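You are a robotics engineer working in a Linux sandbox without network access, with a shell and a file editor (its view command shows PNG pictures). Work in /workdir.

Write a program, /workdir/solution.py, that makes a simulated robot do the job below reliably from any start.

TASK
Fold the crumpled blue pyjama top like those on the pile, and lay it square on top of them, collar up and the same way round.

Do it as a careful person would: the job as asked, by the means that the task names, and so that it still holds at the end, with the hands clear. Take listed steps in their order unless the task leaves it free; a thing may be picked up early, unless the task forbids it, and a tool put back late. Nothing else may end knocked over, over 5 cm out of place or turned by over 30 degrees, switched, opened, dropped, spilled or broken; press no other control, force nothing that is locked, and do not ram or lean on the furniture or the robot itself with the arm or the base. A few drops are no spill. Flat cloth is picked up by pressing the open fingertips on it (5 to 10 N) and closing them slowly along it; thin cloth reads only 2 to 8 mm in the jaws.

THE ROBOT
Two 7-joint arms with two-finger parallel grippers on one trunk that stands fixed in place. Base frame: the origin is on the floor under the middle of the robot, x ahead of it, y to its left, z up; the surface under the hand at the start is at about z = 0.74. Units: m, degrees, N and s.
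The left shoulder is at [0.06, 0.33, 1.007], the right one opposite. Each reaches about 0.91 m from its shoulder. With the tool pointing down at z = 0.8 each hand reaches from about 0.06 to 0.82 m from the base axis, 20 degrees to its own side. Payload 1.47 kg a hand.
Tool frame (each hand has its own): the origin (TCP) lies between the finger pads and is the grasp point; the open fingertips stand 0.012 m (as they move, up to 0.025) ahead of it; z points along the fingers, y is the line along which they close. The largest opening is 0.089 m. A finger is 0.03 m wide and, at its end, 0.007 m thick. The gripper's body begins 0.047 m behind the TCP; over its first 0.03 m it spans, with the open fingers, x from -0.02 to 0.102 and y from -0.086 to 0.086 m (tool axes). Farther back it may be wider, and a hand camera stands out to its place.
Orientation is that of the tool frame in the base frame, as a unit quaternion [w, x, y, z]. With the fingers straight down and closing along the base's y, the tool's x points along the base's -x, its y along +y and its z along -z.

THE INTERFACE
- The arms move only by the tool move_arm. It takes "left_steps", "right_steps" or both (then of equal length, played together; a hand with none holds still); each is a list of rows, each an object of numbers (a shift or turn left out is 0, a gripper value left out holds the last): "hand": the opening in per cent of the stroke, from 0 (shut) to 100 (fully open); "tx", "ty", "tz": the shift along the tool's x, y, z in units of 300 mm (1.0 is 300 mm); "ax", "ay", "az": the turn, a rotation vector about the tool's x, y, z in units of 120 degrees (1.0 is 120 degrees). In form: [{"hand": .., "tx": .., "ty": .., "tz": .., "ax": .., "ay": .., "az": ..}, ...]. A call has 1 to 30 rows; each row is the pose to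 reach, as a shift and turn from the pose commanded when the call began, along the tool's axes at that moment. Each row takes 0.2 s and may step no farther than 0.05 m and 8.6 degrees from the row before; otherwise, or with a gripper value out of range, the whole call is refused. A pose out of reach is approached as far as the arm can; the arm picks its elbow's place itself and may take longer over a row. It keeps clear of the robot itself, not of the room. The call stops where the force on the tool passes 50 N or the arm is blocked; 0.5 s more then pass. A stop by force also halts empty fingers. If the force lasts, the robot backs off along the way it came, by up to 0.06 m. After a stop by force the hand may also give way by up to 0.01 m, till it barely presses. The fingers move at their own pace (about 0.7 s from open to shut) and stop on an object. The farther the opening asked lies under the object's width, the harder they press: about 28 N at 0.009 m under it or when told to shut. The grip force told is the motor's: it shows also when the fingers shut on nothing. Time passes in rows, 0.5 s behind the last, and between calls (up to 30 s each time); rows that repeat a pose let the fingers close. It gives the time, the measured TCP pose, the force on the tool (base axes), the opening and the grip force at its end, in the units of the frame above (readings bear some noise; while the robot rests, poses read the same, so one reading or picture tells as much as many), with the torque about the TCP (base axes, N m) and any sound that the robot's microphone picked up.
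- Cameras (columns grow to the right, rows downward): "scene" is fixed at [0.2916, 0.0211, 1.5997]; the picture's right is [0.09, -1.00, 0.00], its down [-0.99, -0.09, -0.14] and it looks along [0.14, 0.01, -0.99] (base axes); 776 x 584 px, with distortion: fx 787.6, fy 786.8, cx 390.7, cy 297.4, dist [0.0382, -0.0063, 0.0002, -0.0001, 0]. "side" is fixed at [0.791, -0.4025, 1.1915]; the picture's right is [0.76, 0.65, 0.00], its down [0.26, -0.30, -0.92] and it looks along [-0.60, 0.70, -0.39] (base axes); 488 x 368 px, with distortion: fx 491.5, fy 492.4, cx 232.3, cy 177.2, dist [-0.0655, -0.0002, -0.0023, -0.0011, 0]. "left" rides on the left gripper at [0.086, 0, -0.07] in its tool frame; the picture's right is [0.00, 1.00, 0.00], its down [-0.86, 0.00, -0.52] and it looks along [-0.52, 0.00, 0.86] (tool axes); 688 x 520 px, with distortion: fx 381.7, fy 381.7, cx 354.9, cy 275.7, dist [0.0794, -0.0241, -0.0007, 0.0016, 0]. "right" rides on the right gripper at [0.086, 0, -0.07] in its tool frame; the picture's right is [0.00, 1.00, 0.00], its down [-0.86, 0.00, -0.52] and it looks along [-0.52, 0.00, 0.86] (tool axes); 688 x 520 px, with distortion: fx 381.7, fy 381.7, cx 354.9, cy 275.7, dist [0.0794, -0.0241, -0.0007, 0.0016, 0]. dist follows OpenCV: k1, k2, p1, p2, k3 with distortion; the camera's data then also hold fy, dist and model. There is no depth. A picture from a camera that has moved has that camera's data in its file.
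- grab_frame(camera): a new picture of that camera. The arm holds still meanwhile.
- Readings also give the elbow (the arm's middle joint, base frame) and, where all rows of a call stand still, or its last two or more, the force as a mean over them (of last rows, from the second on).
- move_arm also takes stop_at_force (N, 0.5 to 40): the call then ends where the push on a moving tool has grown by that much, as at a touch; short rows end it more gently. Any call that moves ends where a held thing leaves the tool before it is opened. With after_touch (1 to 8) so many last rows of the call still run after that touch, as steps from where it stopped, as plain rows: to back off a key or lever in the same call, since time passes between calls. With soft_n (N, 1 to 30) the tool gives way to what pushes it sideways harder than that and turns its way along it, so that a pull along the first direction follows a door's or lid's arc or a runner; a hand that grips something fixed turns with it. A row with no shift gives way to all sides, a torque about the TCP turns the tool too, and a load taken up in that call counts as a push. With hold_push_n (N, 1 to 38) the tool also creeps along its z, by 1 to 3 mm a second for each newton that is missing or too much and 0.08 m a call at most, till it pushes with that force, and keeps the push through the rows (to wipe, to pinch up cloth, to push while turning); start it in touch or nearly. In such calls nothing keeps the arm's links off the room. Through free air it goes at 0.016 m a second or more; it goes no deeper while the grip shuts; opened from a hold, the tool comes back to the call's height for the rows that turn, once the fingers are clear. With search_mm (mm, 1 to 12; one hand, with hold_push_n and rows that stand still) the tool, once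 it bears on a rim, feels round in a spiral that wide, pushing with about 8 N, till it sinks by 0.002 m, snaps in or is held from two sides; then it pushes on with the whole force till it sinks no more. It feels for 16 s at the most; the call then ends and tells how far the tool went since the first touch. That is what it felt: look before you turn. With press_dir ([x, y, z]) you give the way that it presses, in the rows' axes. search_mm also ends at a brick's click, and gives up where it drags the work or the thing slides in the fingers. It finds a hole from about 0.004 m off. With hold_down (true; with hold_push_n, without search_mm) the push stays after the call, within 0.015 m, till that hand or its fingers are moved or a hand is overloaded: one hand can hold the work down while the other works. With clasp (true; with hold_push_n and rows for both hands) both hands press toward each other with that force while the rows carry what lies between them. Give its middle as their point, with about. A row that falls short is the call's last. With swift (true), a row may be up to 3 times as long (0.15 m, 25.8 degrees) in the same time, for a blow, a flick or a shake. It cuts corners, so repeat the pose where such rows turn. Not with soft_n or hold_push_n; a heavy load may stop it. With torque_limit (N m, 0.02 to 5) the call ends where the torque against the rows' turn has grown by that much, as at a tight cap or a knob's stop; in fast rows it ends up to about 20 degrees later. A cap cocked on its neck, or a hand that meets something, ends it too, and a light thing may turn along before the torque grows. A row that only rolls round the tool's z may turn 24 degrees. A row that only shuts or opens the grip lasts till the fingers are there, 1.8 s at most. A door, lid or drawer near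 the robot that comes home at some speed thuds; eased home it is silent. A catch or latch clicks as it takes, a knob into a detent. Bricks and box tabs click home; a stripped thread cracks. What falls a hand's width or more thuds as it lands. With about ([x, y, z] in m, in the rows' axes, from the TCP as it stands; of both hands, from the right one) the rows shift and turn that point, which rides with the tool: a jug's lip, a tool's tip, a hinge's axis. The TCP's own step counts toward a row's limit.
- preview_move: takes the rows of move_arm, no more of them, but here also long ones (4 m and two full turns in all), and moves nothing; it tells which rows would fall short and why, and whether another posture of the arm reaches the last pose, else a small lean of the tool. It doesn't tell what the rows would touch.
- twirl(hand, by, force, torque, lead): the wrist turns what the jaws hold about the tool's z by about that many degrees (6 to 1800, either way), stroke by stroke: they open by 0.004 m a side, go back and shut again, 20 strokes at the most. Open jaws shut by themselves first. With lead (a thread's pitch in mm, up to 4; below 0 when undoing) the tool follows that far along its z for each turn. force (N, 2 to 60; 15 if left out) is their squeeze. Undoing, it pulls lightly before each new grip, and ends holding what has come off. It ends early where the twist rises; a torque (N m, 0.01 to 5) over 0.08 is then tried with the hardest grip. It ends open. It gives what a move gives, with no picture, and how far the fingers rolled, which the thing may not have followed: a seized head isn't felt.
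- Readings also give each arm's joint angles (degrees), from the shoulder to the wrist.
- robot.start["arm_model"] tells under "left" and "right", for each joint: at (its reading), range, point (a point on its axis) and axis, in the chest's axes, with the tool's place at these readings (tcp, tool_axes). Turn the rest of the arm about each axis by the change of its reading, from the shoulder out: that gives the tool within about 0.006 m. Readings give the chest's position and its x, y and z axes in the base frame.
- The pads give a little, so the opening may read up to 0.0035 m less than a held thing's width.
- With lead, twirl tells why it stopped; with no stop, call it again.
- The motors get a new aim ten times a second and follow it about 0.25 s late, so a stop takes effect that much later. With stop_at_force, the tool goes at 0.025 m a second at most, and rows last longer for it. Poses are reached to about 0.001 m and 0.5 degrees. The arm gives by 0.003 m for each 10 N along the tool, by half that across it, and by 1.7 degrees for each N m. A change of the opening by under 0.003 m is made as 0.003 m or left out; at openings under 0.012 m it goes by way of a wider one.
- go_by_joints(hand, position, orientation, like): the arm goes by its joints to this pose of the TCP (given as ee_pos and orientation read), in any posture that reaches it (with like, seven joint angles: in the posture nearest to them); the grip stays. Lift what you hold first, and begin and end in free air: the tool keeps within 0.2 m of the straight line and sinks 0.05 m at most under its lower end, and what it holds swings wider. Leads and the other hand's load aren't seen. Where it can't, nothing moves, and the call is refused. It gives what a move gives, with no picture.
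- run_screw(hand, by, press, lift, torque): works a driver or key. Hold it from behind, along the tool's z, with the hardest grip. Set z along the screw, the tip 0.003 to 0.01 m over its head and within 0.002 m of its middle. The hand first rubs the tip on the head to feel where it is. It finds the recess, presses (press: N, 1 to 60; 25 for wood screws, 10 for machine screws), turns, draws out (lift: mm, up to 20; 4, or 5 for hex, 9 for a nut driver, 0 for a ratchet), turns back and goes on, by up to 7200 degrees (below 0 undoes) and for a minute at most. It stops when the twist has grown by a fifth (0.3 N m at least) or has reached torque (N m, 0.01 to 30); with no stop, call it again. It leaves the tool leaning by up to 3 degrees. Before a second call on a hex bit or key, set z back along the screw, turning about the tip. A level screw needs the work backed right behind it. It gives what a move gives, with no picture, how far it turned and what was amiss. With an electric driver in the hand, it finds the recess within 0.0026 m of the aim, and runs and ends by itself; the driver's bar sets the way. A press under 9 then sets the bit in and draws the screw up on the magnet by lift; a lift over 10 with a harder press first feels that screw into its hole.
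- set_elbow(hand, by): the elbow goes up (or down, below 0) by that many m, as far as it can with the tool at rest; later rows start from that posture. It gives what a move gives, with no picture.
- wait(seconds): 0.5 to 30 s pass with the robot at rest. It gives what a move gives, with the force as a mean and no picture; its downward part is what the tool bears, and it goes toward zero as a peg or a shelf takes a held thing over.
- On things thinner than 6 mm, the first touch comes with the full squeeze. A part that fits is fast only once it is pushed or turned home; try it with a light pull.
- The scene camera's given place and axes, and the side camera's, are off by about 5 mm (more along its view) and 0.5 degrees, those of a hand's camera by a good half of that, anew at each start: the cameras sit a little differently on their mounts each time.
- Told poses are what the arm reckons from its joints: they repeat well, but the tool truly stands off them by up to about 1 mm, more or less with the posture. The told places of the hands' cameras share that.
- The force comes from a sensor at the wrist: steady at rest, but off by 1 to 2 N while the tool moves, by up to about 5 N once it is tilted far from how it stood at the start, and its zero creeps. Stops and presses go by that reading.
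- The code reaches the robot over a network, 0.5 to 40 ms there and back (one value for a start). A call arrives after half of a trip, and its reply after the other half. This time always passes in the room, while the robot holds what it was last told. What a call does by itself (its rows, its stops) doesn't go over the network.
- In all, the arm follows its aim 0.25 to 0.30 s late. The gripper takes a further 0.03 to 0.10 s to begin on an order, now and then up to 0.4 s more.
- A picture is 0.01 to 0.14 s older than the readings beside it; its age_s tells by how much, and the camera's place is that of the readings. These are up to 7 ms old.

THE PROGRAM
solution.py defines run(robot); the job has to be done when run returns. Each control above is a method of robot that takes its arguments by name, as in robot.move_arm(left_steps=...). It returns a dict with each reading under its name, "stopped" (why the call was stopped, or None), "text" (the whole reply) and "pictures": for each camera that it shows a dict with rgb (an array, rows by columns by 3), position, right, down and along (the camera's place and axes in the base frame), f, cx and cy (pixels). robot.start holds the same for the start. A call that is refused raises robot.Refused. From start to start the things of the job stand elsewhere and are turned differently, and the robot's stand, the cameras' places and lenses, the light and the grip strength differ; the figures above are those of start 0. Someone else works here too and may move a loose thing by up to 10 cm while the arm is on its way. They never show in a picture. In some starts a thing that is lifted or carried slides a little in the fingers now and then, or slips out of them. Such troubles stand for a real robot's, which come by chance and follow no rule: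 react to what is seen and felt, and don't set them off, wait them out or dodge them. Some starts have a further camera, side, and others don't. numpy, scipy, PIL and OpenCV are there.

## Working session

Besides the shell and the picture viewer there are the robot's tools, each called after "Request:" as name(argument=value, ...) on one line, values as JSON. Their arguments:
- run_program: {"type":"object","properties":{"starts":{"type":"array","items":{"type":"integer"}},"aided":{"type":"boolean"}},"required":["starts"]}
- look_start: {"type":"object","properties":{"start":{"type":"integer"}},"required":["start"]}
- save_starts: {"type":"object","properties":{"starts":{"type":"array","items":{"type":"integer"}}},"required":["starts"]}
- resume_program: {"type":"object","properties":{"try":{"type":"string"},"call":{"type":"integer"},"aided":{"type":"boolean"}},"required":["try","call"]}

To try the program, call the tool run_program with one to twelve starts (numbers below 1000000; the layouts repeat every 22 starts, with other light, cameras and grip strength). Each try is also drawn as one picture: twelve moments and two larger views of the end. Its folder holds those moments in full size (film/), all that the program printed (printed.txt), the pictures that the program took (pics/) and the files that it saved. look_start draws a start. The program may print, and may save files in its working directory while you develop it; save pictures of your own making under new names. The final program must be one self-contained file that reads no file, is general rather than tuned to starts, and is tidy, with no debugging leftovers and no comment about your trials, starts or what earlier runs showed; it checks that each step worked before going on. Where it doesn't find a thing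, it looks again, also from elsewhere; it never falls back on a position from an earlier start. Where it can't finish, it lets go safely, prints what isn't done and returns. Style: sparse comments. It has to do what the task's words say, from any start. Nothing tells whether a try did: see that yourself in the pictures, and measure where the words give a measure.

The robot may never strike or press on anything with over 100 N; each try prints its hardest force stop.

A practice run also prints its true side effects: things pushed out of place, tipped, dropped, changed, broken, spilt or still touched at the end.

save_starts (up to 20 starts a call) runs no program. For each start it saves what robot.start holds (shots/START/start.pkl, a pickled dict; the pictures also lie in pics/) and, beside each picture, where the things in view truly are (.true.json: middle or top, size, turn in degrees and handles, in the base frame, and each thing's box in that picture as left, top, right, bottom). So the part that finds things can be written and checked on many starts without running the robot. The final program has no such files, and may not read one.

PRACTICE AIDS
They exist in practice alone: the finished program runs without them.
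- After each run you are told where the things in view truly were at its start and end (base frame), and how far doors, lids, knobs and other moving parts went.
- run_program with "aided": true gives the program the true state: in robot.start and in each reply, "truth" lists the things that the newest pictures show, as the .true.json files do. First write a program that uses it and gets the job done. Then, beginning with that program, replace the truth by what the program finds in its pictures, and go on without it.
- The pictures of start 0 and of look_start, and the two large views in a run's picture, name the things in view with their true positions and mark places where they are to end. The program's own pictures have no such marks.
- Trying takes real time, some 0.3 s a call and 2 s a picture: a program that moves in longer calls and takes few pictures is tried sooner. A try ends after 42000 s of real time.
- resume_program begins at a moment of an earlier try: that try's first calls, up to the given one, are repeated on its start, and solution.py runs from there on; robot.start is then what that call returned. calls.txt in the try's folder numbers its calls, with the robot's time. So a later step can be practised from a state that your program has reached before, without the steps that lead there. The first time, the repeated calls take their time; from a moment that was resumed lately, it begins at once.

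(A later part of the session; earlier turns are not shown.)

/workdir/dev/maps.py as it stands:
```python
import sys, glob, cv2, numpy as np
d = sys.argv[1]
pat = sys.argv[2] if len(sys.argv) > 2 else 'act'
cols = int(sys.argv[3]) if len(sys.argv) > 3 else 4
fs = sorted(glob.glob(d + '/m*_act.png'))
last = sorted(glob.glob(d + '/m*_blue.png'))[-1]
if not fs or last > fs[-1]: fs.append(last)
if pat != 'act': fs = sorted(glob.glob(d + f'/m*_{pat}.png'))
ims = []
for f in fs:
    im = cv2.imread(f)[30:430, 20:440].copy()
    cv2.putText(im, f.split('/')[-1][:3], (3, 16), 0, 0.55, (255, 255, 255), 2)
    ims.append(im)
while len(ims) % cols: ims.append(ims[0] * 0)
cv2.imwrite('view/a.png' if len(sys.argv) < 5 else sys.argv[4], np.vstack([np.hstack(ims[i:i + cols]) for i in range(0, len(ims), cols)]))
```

View /workdir/view/a.png

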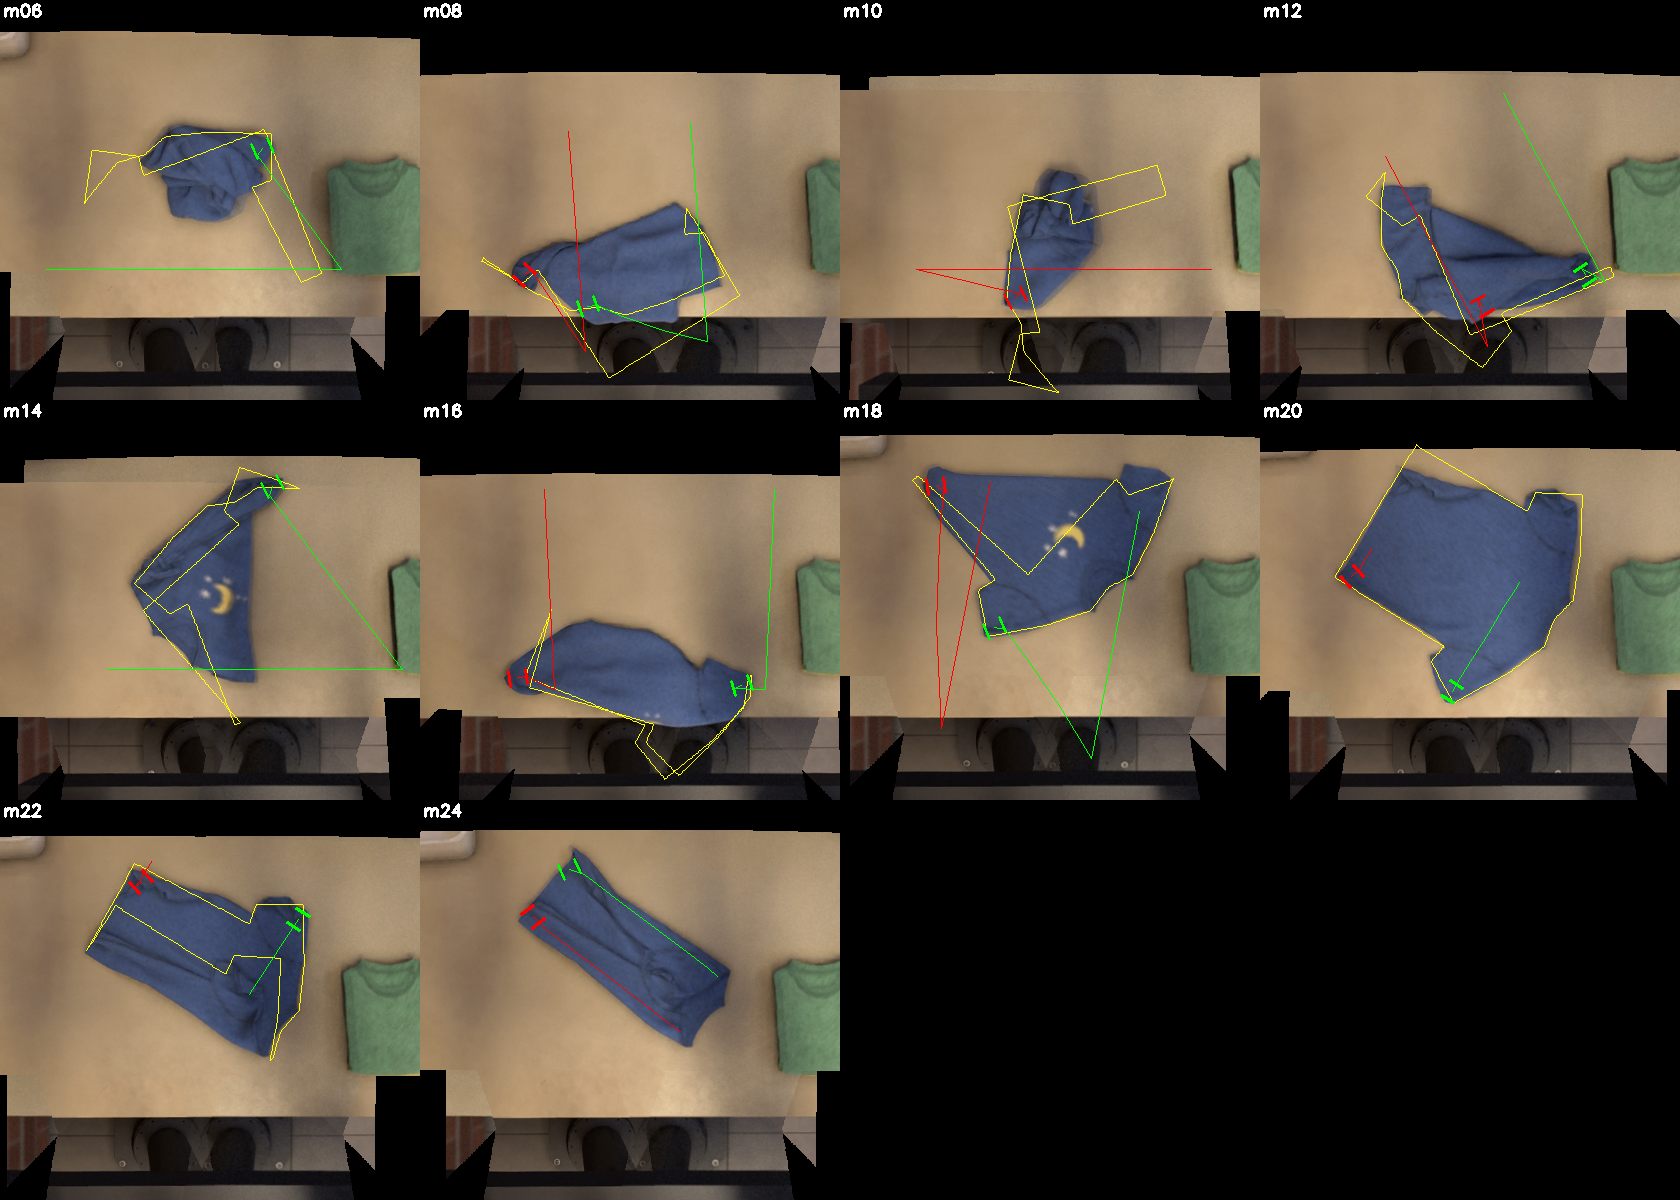

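View /workdir/view/b.png

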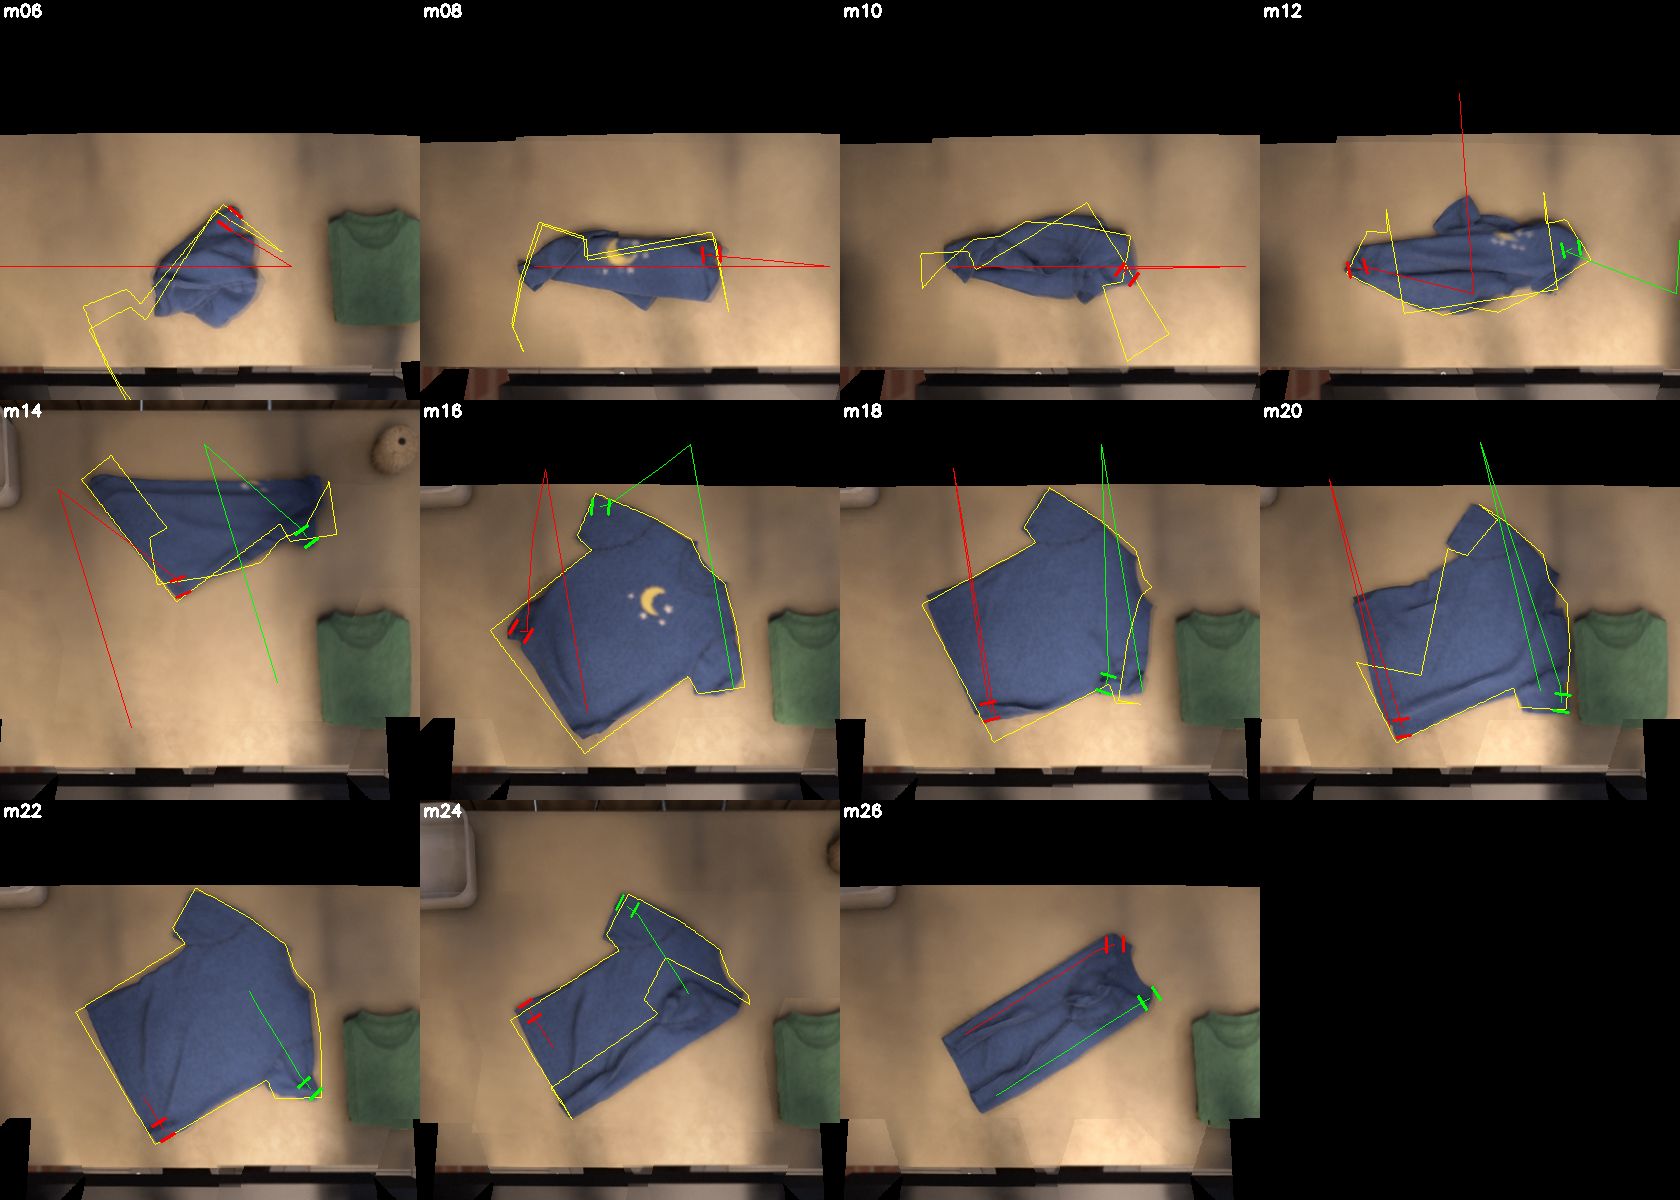

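View /workdir/view/c.png

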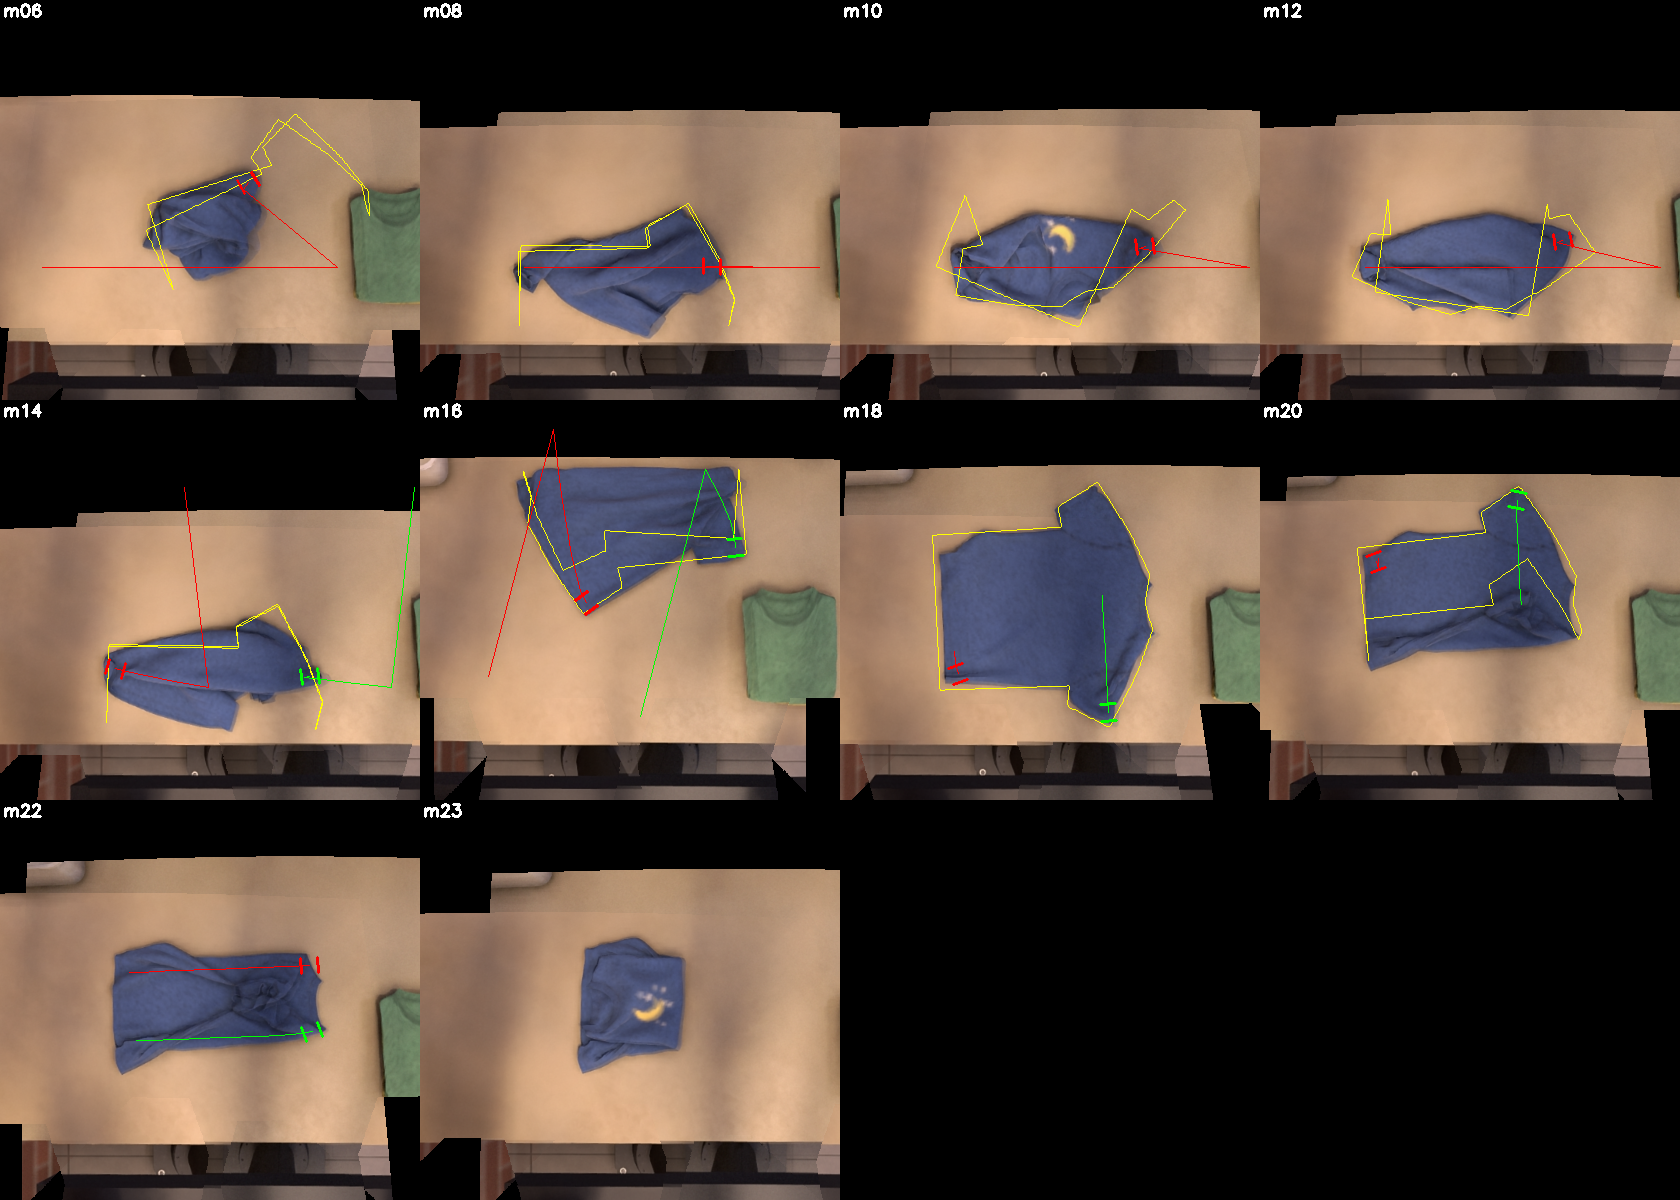

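```bash
cd /workdir && python dev/maps.py runs/006_start17 act 4 view/a.png; python dev/maps.py runs/006_start21 act 4 view/b.png; python dev/maps.py runs/006_start16 act 4 view/c.png
```

```text
(no output)
```

View /workdir/view/a.png

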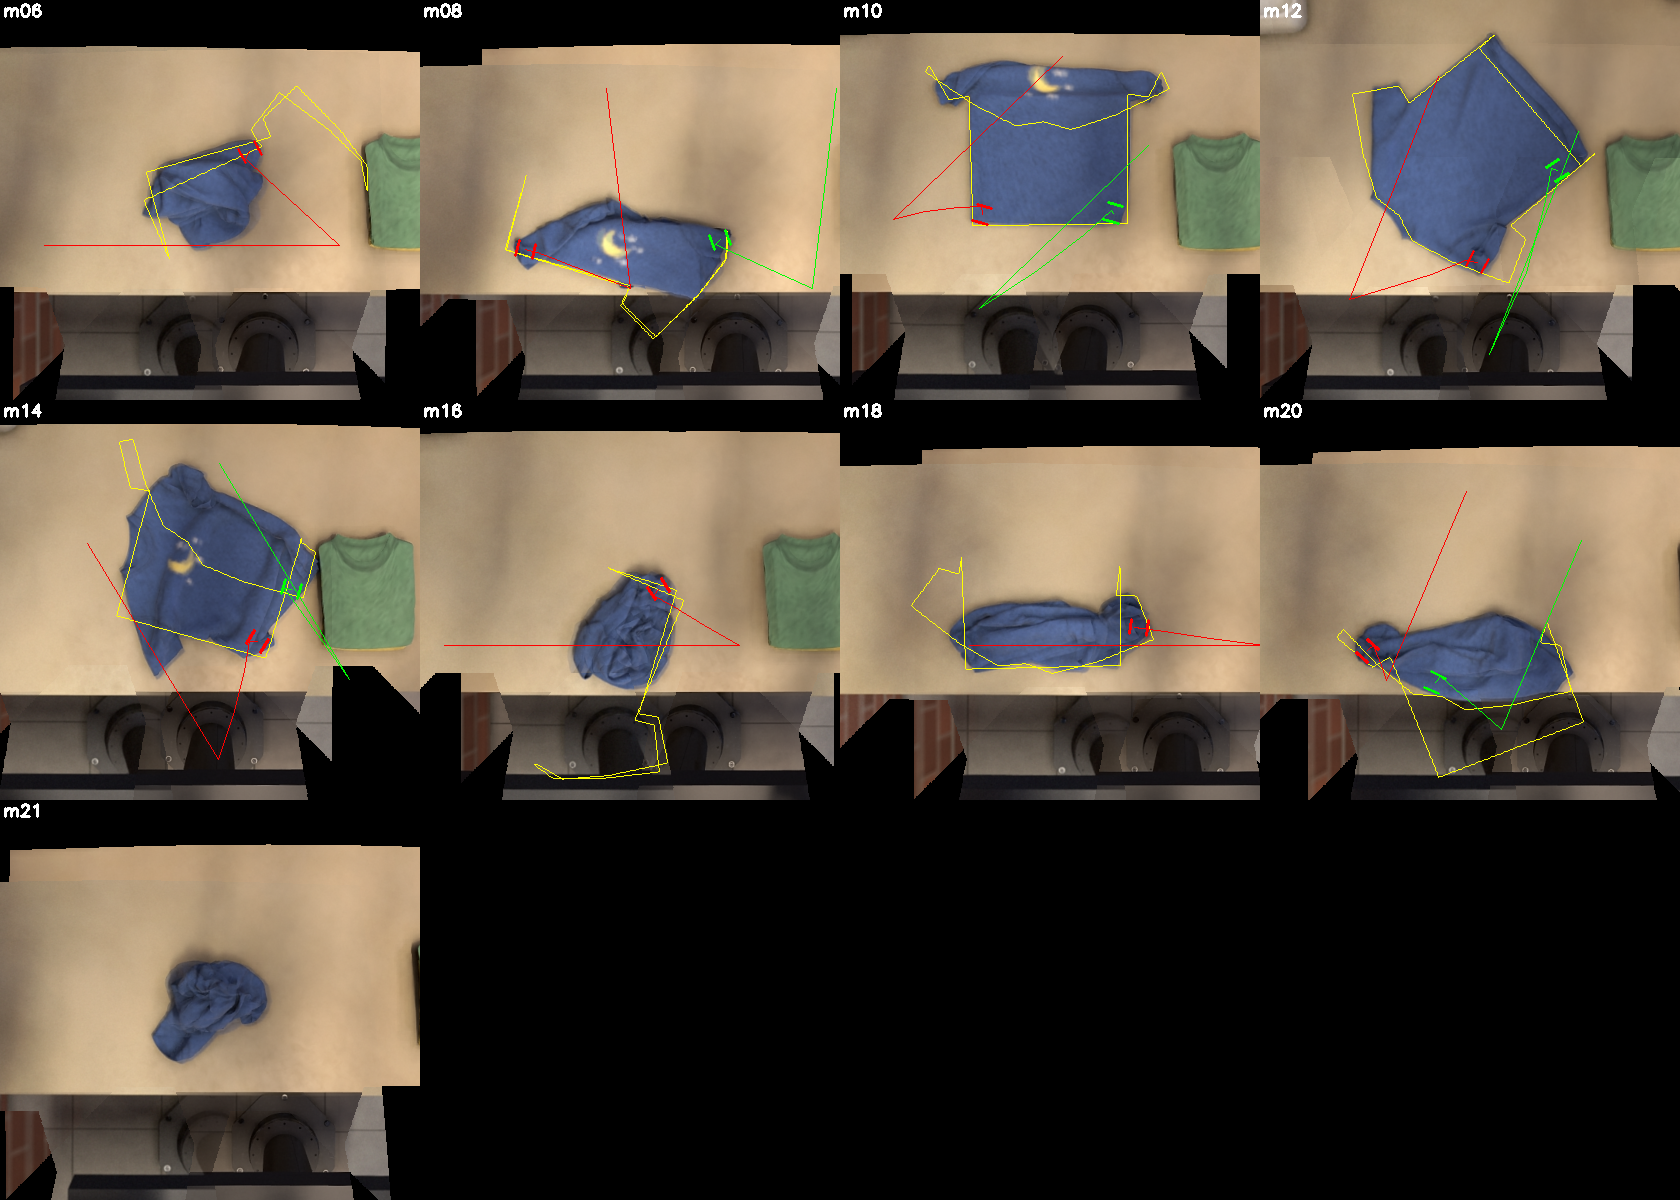

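View /workdir/view/b.png

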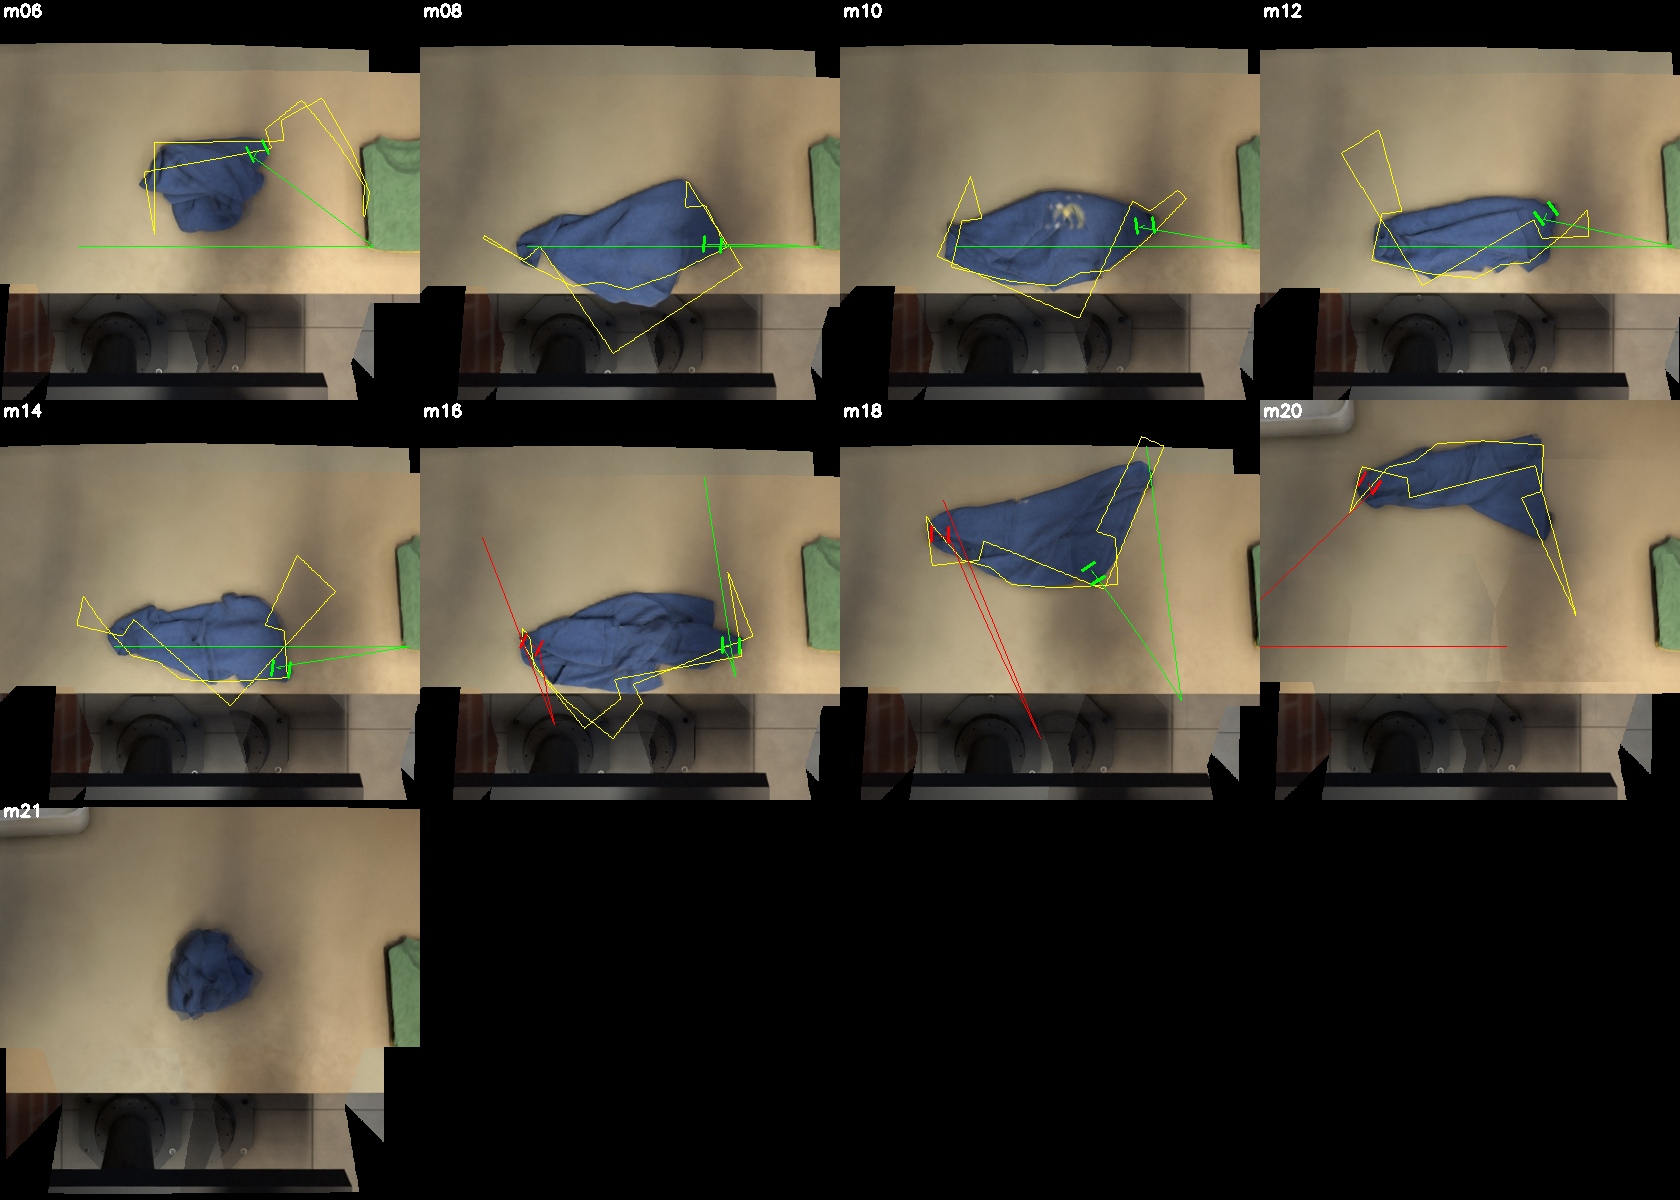

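View /workdir/view/c.png

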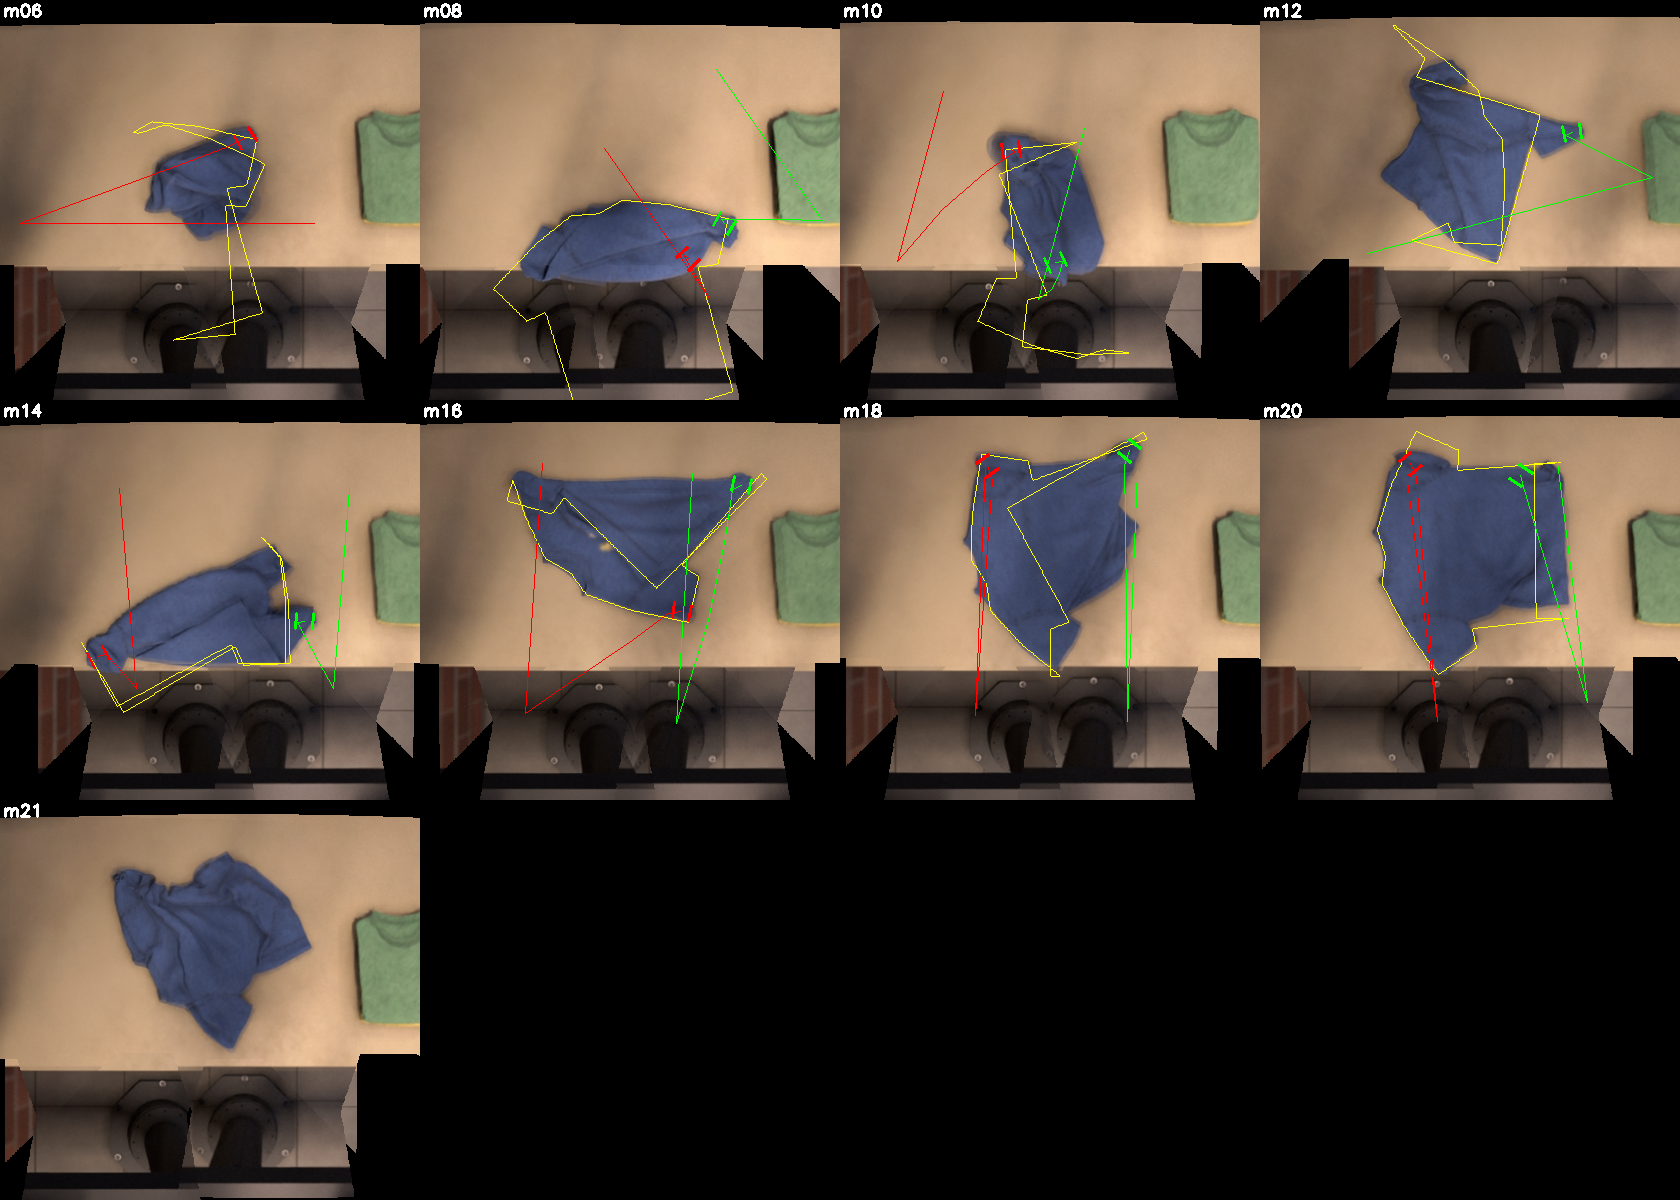

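```bash
cd /workdir && which gcc cc clang tcc g++ rustc go as ld 2>/dev/null; python -c "import numba" 2>&1; for k in 8 13; do echo == $k; sed -n '/STRIP at call/,$p' runs/006_start$k/log.txt | cut -c1-260 | grep -v "^END"; done; echo == 0;  sed -n '/FLAT at call/,/BUNDLE/p' runs/006_start0/log.txt | cut -c1-330 | sed 's/q\[[^]]*\]//g'
```

```text
Traceback (most recent call last):
  File "<string>", line 1, in <module>
    import numba
ModuleNotFoundError: No module named 'numba'
== 8
STRIP at call 165
ACT cost 7.0 flip False {'left': [0.71, 0.21, 0.75, -52.32, 18.34, -23.74], 'right': [0.8, 0.14, 0.75, 22.68, 46.13, 19.28]} -> {'left': [0.48, -0.09, 0.76, -52.32, 18.34, -23.74], 'right': [0.59, -0.16, 0.76, 22.68, 46.13, 19.28]} {}
   #166 282.1s r4873 move13 L [0.699, 0.218, 0.878] F[-0.2, 0.2, 0.0] g33.5 q[13, 28, -9, 100, 45, 37, -79] R [0.782, 0.131, 0.876] F[0.0, -0.2, -0.1] g33.8 q[-130, -68, 151, 54, 30, 13, 0] 
   #167 283.9s r4880 move2 L [0.698, 0.217, 0.824] F[-0.1, -0.2, 0.4] g33.5 q[11, 33, -6, 101, 49, 33, -85] R [0.784, 0.127, 0.822] F[0.3, 0.7, 0.2] g33.8 q[-132, -74, 152, 51, 31, 9, 0] 
   #168 285.2s r4909 move3 L [0.7, 0.218, 0.775] F[0.1, 0.0, 0.6] g33.5 q[10, 39, -4, 99, 54, 29, -90] R [0.783, 0.127, 0.773] F[-0.3, 0.6, 1.0] g33.8 q[-133, -82, 153, 47, 32, 3, 0] 
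   #169 286.9s r4961 move1 L [0.699, 0.218, 0.771] F[0.2, 0.0, 1.6] g33.5 q[10, 40, -4, 99, 55, 29, -91] R [0.783, 0.128, 0.771] F[-0.5, 0.4, 2.7] g33.8 q[-133, -82, 153, 46, 32, 3, 0] 
   #170 287.6s r4990 move1 L [0.7, 0.218, 0.771] F[-0.8, -0.1, 4.4] g33.8 q[10, 40, -4, 99, 55, 29, -91] R [0.784, 0.128, 0.771] F[-0.9, 0.3, 3.6] g33.8 q[-133, -83, 153, 46, 32, 3, 0] 
   #171 288.4s r5021 move1 L [0.7, 0.218, 0.77] F[-1.6, 0.2, 6.0] g33.8 q[10, 40, -4, 99, 55, 29, -91] R [0.783, 0.128, 0.771] F[-1.1, -0.3, 4.9] g33.8 q[-133, -83, 152, 46, 32, 3, 1] 
   #172 289.2s r5051 move1 L [0.7, 0.218, 0.77] F[-1.5, -0.1, 7.2] g33.8 q[10, 40, -4, 99, 55, 29, -91] R [0.784, 0.128, 0.771] F[-1.2, -0.8, 6.0] g34.6 q[-133, -83, 152, 46, 32, 3, 1] 
   #173 290.8s r5122 move5 L [0.688, 0.208, 0.771] F[1.0, 0.3, 5.4] g3.6 q[10, 38, -3, 102, 56, 26, -92] R [0.788, 0.118, 0.77] F[-0.7, 0.3, 4.8] g0.0 q[-135, -82, 155, 47, 32, 1, -2] 
SET DOWN <run_path>.Trouble: the cloth is not in the fingers
   #174 291.9s r5160 move2 R [0.787, 0.117, 0.825] F[-0.4, 0.6, -2.3] g88.6 q[-134, -72, 156, 55, 27, 3, 0] 
   #175 295.9s r5303 move17 R [0.397, -0.383, 1.174] F[-0.4, -0.1, 0.1] g88.6 q[-133, 41, 147, 112, -23, 93, 15] 
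   #176 298.3s r5392 move5 L [0.686, 0.208, 0.858] F[0.2, 0.4, 0.4] g44.6 q[13, 28, -7, 104, 46, 33, -81] 
== 13
STRIP at call 185
ACT cost 3.5 flip False {'left': [0.65, -0.12, 0.75, 2.49, 9.99, 0.43], 'right': [0.54, -0.19, 0.75, 32.49, 37.96, 24.17]} -> {'left': [0.47, 0.18, 0.76, 2.49, 9.99, 0.43], 'right': [0.35, 0.12, 0.77, 32.49, 37.96, 24.17]} {}
   #186 301.9s r5248 move12 L [0.646, -0.12, 0.875] F[-0.3, -0.7, -0.2] g33.7 q[23, 59, 35, 50, -40, 68, 56] R [0.529, -0.2, 0.877] F[0.2, 0.1, -0.4] g34.0 q[108, -26, -92, 154, 23, -19, -52] 
   #187 303.7s r5255 move2 L [0.645, -0.122, 0.823] F[-0.3, -0.6, -0.3] g33.7 q[24, 64, 33, 50, -40, 65, 57] R [0.529, -0.2, 0.826] F[0.3, 0.0, -0.2] g34.0 q[123, -37, -107, 153, 23, -30, -59] 
   #188 304.8s r5275 move3 L [0.646, -0.122, 0.774] F[-0.3, -0.3, -0.1] g33.7 q[23, 68, 34, 50, -43, 61, 58] R [0.528, -0.2, 0.776] F[0.4, 0.0, 0.0] g34.0 q[130, -48, -118, 151, 18, -38, -63] 
   #189 305.6s r5305 move1 L [0.646, -0.123, 0.772] F[-0.3, -0.6, 0.9] g33.7 q[24, 69, 34, 50, -43, 61, 58] R [0.528, -0.2, 0.773] F[0.2, 0.2, 0.5] g34.0 q[131, -49, -118, 150, 18, -39, -63] 
   #190 306.4s r5340 move1 L [0.646, -0.123, 0.771] F[-0.6, -0.3, 3.2] g33.7 q[24, 69, 34, 50, -43, 61, 58] R [0.528, -0.2, 0.771] F[-0.2, 0.3, 3.8] g34.0 q[131, -49, -118, 150, 17, -40, -63] 
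   #191 307.1s r5375 move1 L [0.646, -0.123, 0.771] F[-1.4, 0.1, 4.6] g34.0 q[24, 69, 34, 49, -43, 61, 58] R [0.528, -0.2, 0.771] F[-0.7, -0.7, 5.7] g34.0 q[131, -50, -118, 150, 17, -40, -63] 
   #192 307.9s r5401 move1 L [0.647, -0.123, 0.771] F[-1.6, 0.2, 6.3] g34.0 q[24, 69, 34, 49, -43, 61, 58] R [0.528, -0.199, 0.771] F[-1.5, -0.7, 8.0] g34.3 q[131, -50, -119, 150, 17, -40, -63] 
   #193 310.0s r5476 move5 L [0.646, -0.106, 0.771] F[-0.3, -1.3, 3.4] g2.0 q[20, 66, 34, 57, -44, 58, 59] R [0.521, -0.185, 0.771] F[0.7, 0.2, 4.9] g0.0 q[133, -50, -118, 151, 18, -42, -63] 
SET DOWN <run_path>.Trouble: the cloth is not in the fingers
   #194 311.0s r5508 move2 R [0.519, -0.185, 0.829] F[0.3, 0.1, -0.4] g88.4 q[125, -37, -106, 154, 24, -33, -58] 
   #195 313.9s r5591 move10 R [0.397, -0.381, 1.174] F[-0.1, 0.2, 0.1] g88.4 q[3, -31, -8, 113, -3, 87, -4] 
   #196 316.0s r5640 move5 L [0.646, -0.106, 0.858] F[-0.1, -0.5, 0.4] g45.2 q[21, 59, 35, 54, -40, 67, 56] 
== 0
FLAT at call 117
ACT cost 0.8 flip False {'left': [0.39, 0.27, 0.75, -72.24, 0.0, -0.0], 'right': [0.32, -0.03, 0.75, 92.76, -0.0, 0.0]} -> {'left': [0.44, 0.28, 0.75, -72.24, 0.0, 0.0], 'right': [0.55, -0.02, 0.75, 92.76, 0.0, 0.0]} {}
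   #120 201.6s r3328 move13 L [0.392, 0.274, 0.866] F[0.0, 0.0, -0.3] g33.6  R [0.316, -0.027, 0.868] F[0.2, 0.2, -0.2] g34.0  
   #121 202.6s r3332 move2 L [0.392, 0.274, 0.818] F[-0.2, -0.1, -0.2] g33.6  R [0.315, -0.027, 0.817] F[0.3, 0.0, 0.2] g34.0  
   #122 204.3s r3371 move2 L [0.392, 0.273, 0.767] F[0.6, 0.0, 2.3] g33.6  R [0.316, -0.026, 0.768] F[0.7, -0.2, 3.5] g34.0  
   #123 205.0s r3394 move1 L [0.392, 0.273, 0.767] F[-0.5, 0.0, 5.7] g34.0  R [0.316, -0.026, 0.767] F[0.0, 0.1, 5.9] g34.0  
   #124 206.6s r3442 move5 L [0.408, 0.278, 0.768] F[-1.1, -0.7, 4.0] g5.3  R [0.332, -0.025, 0.768] F[-1.1, 0.3, 4.3] g5.3  
   #125 209.5s r3546 move12 L [0.437, 0.28, 0.773] F[0.6, -0.2, 1.0] g5.3  R [0.549, -0.017, 0.774] F[0.2, 0.0, 2.1] g3.2  
   #126 211.8s r3609 move5 L [0.437, 0.281, 0.863] F[0.3, -0.5, 0.1] g45.3  R [0.549, -0.017, 0.863] F[0.2, 0.2, -0.1] g45.3  
   #127 215.0s r3621 move13 L [0.389, 0.226, 1.238] F[0.0, 0.4, -0.9] g88.8  R [0.388, -0.045, 1.238] F[0.1, -0.1, -0.6] g88.8  
FOUND blue top pics 2 z 0.748 area 0.1009 centre [0.563, 0.098] long [0.465]
   truth {'centre': [0.552, 0.09, 0.747], 'corners': [[0.763, -0.005, 0.747], [0.632, 0.313, 0.751], [0.399, 0.297, 0.743], [0.47, -0.125, 0.743]], 'top_z': 0.772, 'own_corners': [[0.399, 0.297, 0.743], [0.614, 0.277, 0.742], [0.753, 0.0, 0.743], [0.531, -0.02, 0.759]], 'lies_open': 0.7, 'neck': [0.52, -0.105, 0.743]}
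FIT n1 err 0.43 worst 0.019 centre [0.512, 0.092] turn 185.9 crease -0 offset 0.072
CREASE 0.071 -176.805
ACT cost 1.5 flip False {'left': [0.62, 0.28, 0.75, -71.81, 0.0, -0.0], 'right': [0.74, 0.0, 0.75, 78.19, 4.09, 19.58]} -> {'left': [0.62, 0.28, 0.75, -71.81, 0.0, 0.0], 'right': [0.53, -0.01, 0.75, 78.19, 4.09, 19.58]} {}
   #132 219.5s r3641 move12 L [0.616, 0.284, 0.869] F[-0.1, -0.2, -0.1] g34.5  R [0.736, -0.008, 0.869] F[-0.2, 0.1, -0.1] g33.6  
   #133 220.5s r3645 move2 L [0.617, 0.284, 0.817] F[0.3, 0.2, -0.3] g34.5  R [0.737, -0.006, 0.821] F[0.4, 0.1, 0.2] g33.6  
   #134 221.6s r3663 move2 L [0.617, 0.283, 0.769] F[-0.2, -0.3, 2.8] g34.5  R [0.738, -0.009, 0.771] F[-0.1, 0.1, 0.0] g33.6  
   #135 222.3s r3686 move1 L [0.616, 0.283, 0.768] F[-0.3, 0.0, 5.2] g34.5  R [0.738, -0.008, 0.769] F[-0.2, -0.5, 2.6] g34.0  
   #136 223.1s r3708 move1 L [0.616, 0.283, 0.768] F[-0.4, -0.4, 6.6] g34.7  R [0.739, -0.008, 0.769] F[-0.8, -0.7, 4.3] g34.0  
   #137 223.8s r3728 move1 L [0.616, 0.283, 0.768] F[-0.6, -0.4, 6.8] g34.7  R [0.739, -0.008, 0.769] F[-0.4, -0.7, 5.5] g34.0  
   #138 225.4s r3768 move5 L [0.601, 0.278, 0.769] F[1.1, -0.6, 4.8] g6.4  R [0.724, -0.005, 0.769] F[1.4, 0.0, 4.2] g2.3  
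   #139 229.1s r3880 move12 L [0.621, 0.28, 0.77] F[-0.1, -0.8, 0.8] g6.4  R [0.528, -0.014, 0.777] F[0.4, -0.2, 3.7] g2.3  
   #140 231.6s r3941 move5 L [0.621, 0.28, 0.861] F[0.1, 0.0, -0.1] g45.3  R [0.528, -0.015, 0.865] F[0.0, 0.2, -0.2] g45.3  
   #141 235.3s r3958 move12 L [0.394, 0.232, 1.237] F[0.0, -0.1, -1.3] g88.8  R [0.392, -0.036, 1.236] F[-0.1, -0.3, -0.4] g88.8  
FOUND blue top pics 2 z 0.748 area 0.0776 centre [0.536, 0.113] long [0.44]
   truth {'centre': [0.539, 0.089, 0.749], 'corners': [[0.634, -0.082, 0.747], [0.628, 0.305, 0.749], [0.391, 0.292, 0.742], [0.482, -0.124, 0.743]], 'top_z': 0.784, 'own_corners': [[0.391, 0.292, 0.742], [0.619, 0.27, 0.745], [0.537, -0.002, 0.771], [0.535, -0.018, 0.758]], 'lies_open': 0.54, 'neck': [0.531, -0.103, 0.745]}
BOX centre [0.535, 0.095] axis -87.9 w 0.180 l 0.419 fill 1.03 spill 0.043
STRIP at call 145
ACT cost 1.5 flip False {'left': [0.61, -0.09, 0.75, 2.15, -5.0, -0.19], 'right': [0.48, -0.09, 0.75, 17.15, 28.67, 8.85]} -> {'left': [0.59, 0.27, 0.76, 2.15, -5.0, -0.19], 'right': [0.46, 0.26, 0.76, 17.15, 28.67, 8.85]} {}
   #146 238.4s r3973 move9 R [0.462, -0.096, 0.878] F[-0.1, -0.2, -0.3] g34.0  
   #147 241.7s r3984 move13 L [0.609, -0.088, 0.875] F[0.3, 0.1, 0.2] g34.0  
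   #148 243.7s r3991 move2 L [0.61, -0.087, 0.825] F[0.4, 0.0, -0.1] g34.0  R [0.464, -0.096, 0.827] F[-0.3, 0.0, -0.3] g34.0  
   #149 245.7s r4020 move3 L [0.61, -0.087, 0.775] F[0.1, -0.3, 0.1] g34.0  R [0.464, -0.097, 0.778] F[-0.4, -0.2, -0.5] g34.0  
   #150 246.6s r4042 move1 L [0.61, -0.087, 0.772] F[0.2, 0.0, 0.3] g34.0  R [0.464, -0.096, 0.775] F[-0.3, -0.1, -0.3] g34.0  
   #151 247.3s r4060 move1 L [0.61, -0.087, 0.769] F[-0.7, 0.4, 2.9] g34.0  R [0.464, -0.097, 0.771] F[-0.2, -0.1, 0.1] g34.0  
   #152 248.0s r4080 move1 L [0.611, -0.088, 0.768] F[-0.9, 0.1, 4.5] g34.0  R [0.464, -0.096, 0.769] F[-0.3, -0.5, 1.8] g34.0  
   #153 248.8s r4100 move1 L [0.61, -0.087, 0.768] F[-1.5, 0.1, 5.5] g34.0  R [0.464, -0.096, 0.768] F[-1.6, -1.4, 7.4] g34.0  
   #154 250.3s r4150 move5 L [0.61, -0.07, 0.768] F[0.1, -1.3, 3.8] g1.6  R [0.459, -0.081, 0.769] F[0.3, -2.3, 3.6] g4.8  
   #155 254.6s r4284 move18 L [0.597, 0.273, 0.779] F[0.2, -0.6, 0.4] g1.6  R [0.445, 0.258, 0.784] F[-0.3, -0.3, -0.2] g4.8  
   #156 257.5s r4379 move5 L [0.597, 0.273, 0.868] F[0.5, -0.2, 0.3] g45.3  R [0.445, 0.256, 0.874] F[-0.4, -0.1, -0.2] g44.9  
   #157 260.6s r4390 go_b0 L [0.396, 0.38, 1.174] F[0.3, -0.4, -0.6] g45.3  
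   #158 263.2s r4403 go_b0 R [0.395, -0.381, 1.175] F[-0.1, 0.1, -0.3] g44.9  
   #159 265.6s r4415 move9 L [0.391, 0.248, 1.239] F[0.3, 0.2, -1.2] g88.8  R [0.387, -0.021, 1.237] F[-0.2, 0.0, -0.3] g88.8  
FOUND blue top pics 2 z 0.754 area 0.0440 centre [0.534, 0.205] long [0.297]
   truth {'centre': [0.54, 0.19, 0.754], 'corners': [[0.645, 0.296, 0.75], [0.393, 0.303, 0.743], [0.44, 0.112, 0.755], [0.617, 0.098, 0.759]], 'top_z': 0.782, 'own_corners': [[0.393, 0.303, 0.743], [0.63, 0.261, 0.745], [0.586, 0.165, 0.751], [0.549, 0.193, 0.745]], 'lies_open': 0.32, 'neck': [0.526, 0.282, 0.746]}
BOX centre [0.542, 0.21] axis 99.1 w 0.227 l 0.227 fill 0.86 spill 0.017
BUNDLE at call 163
```

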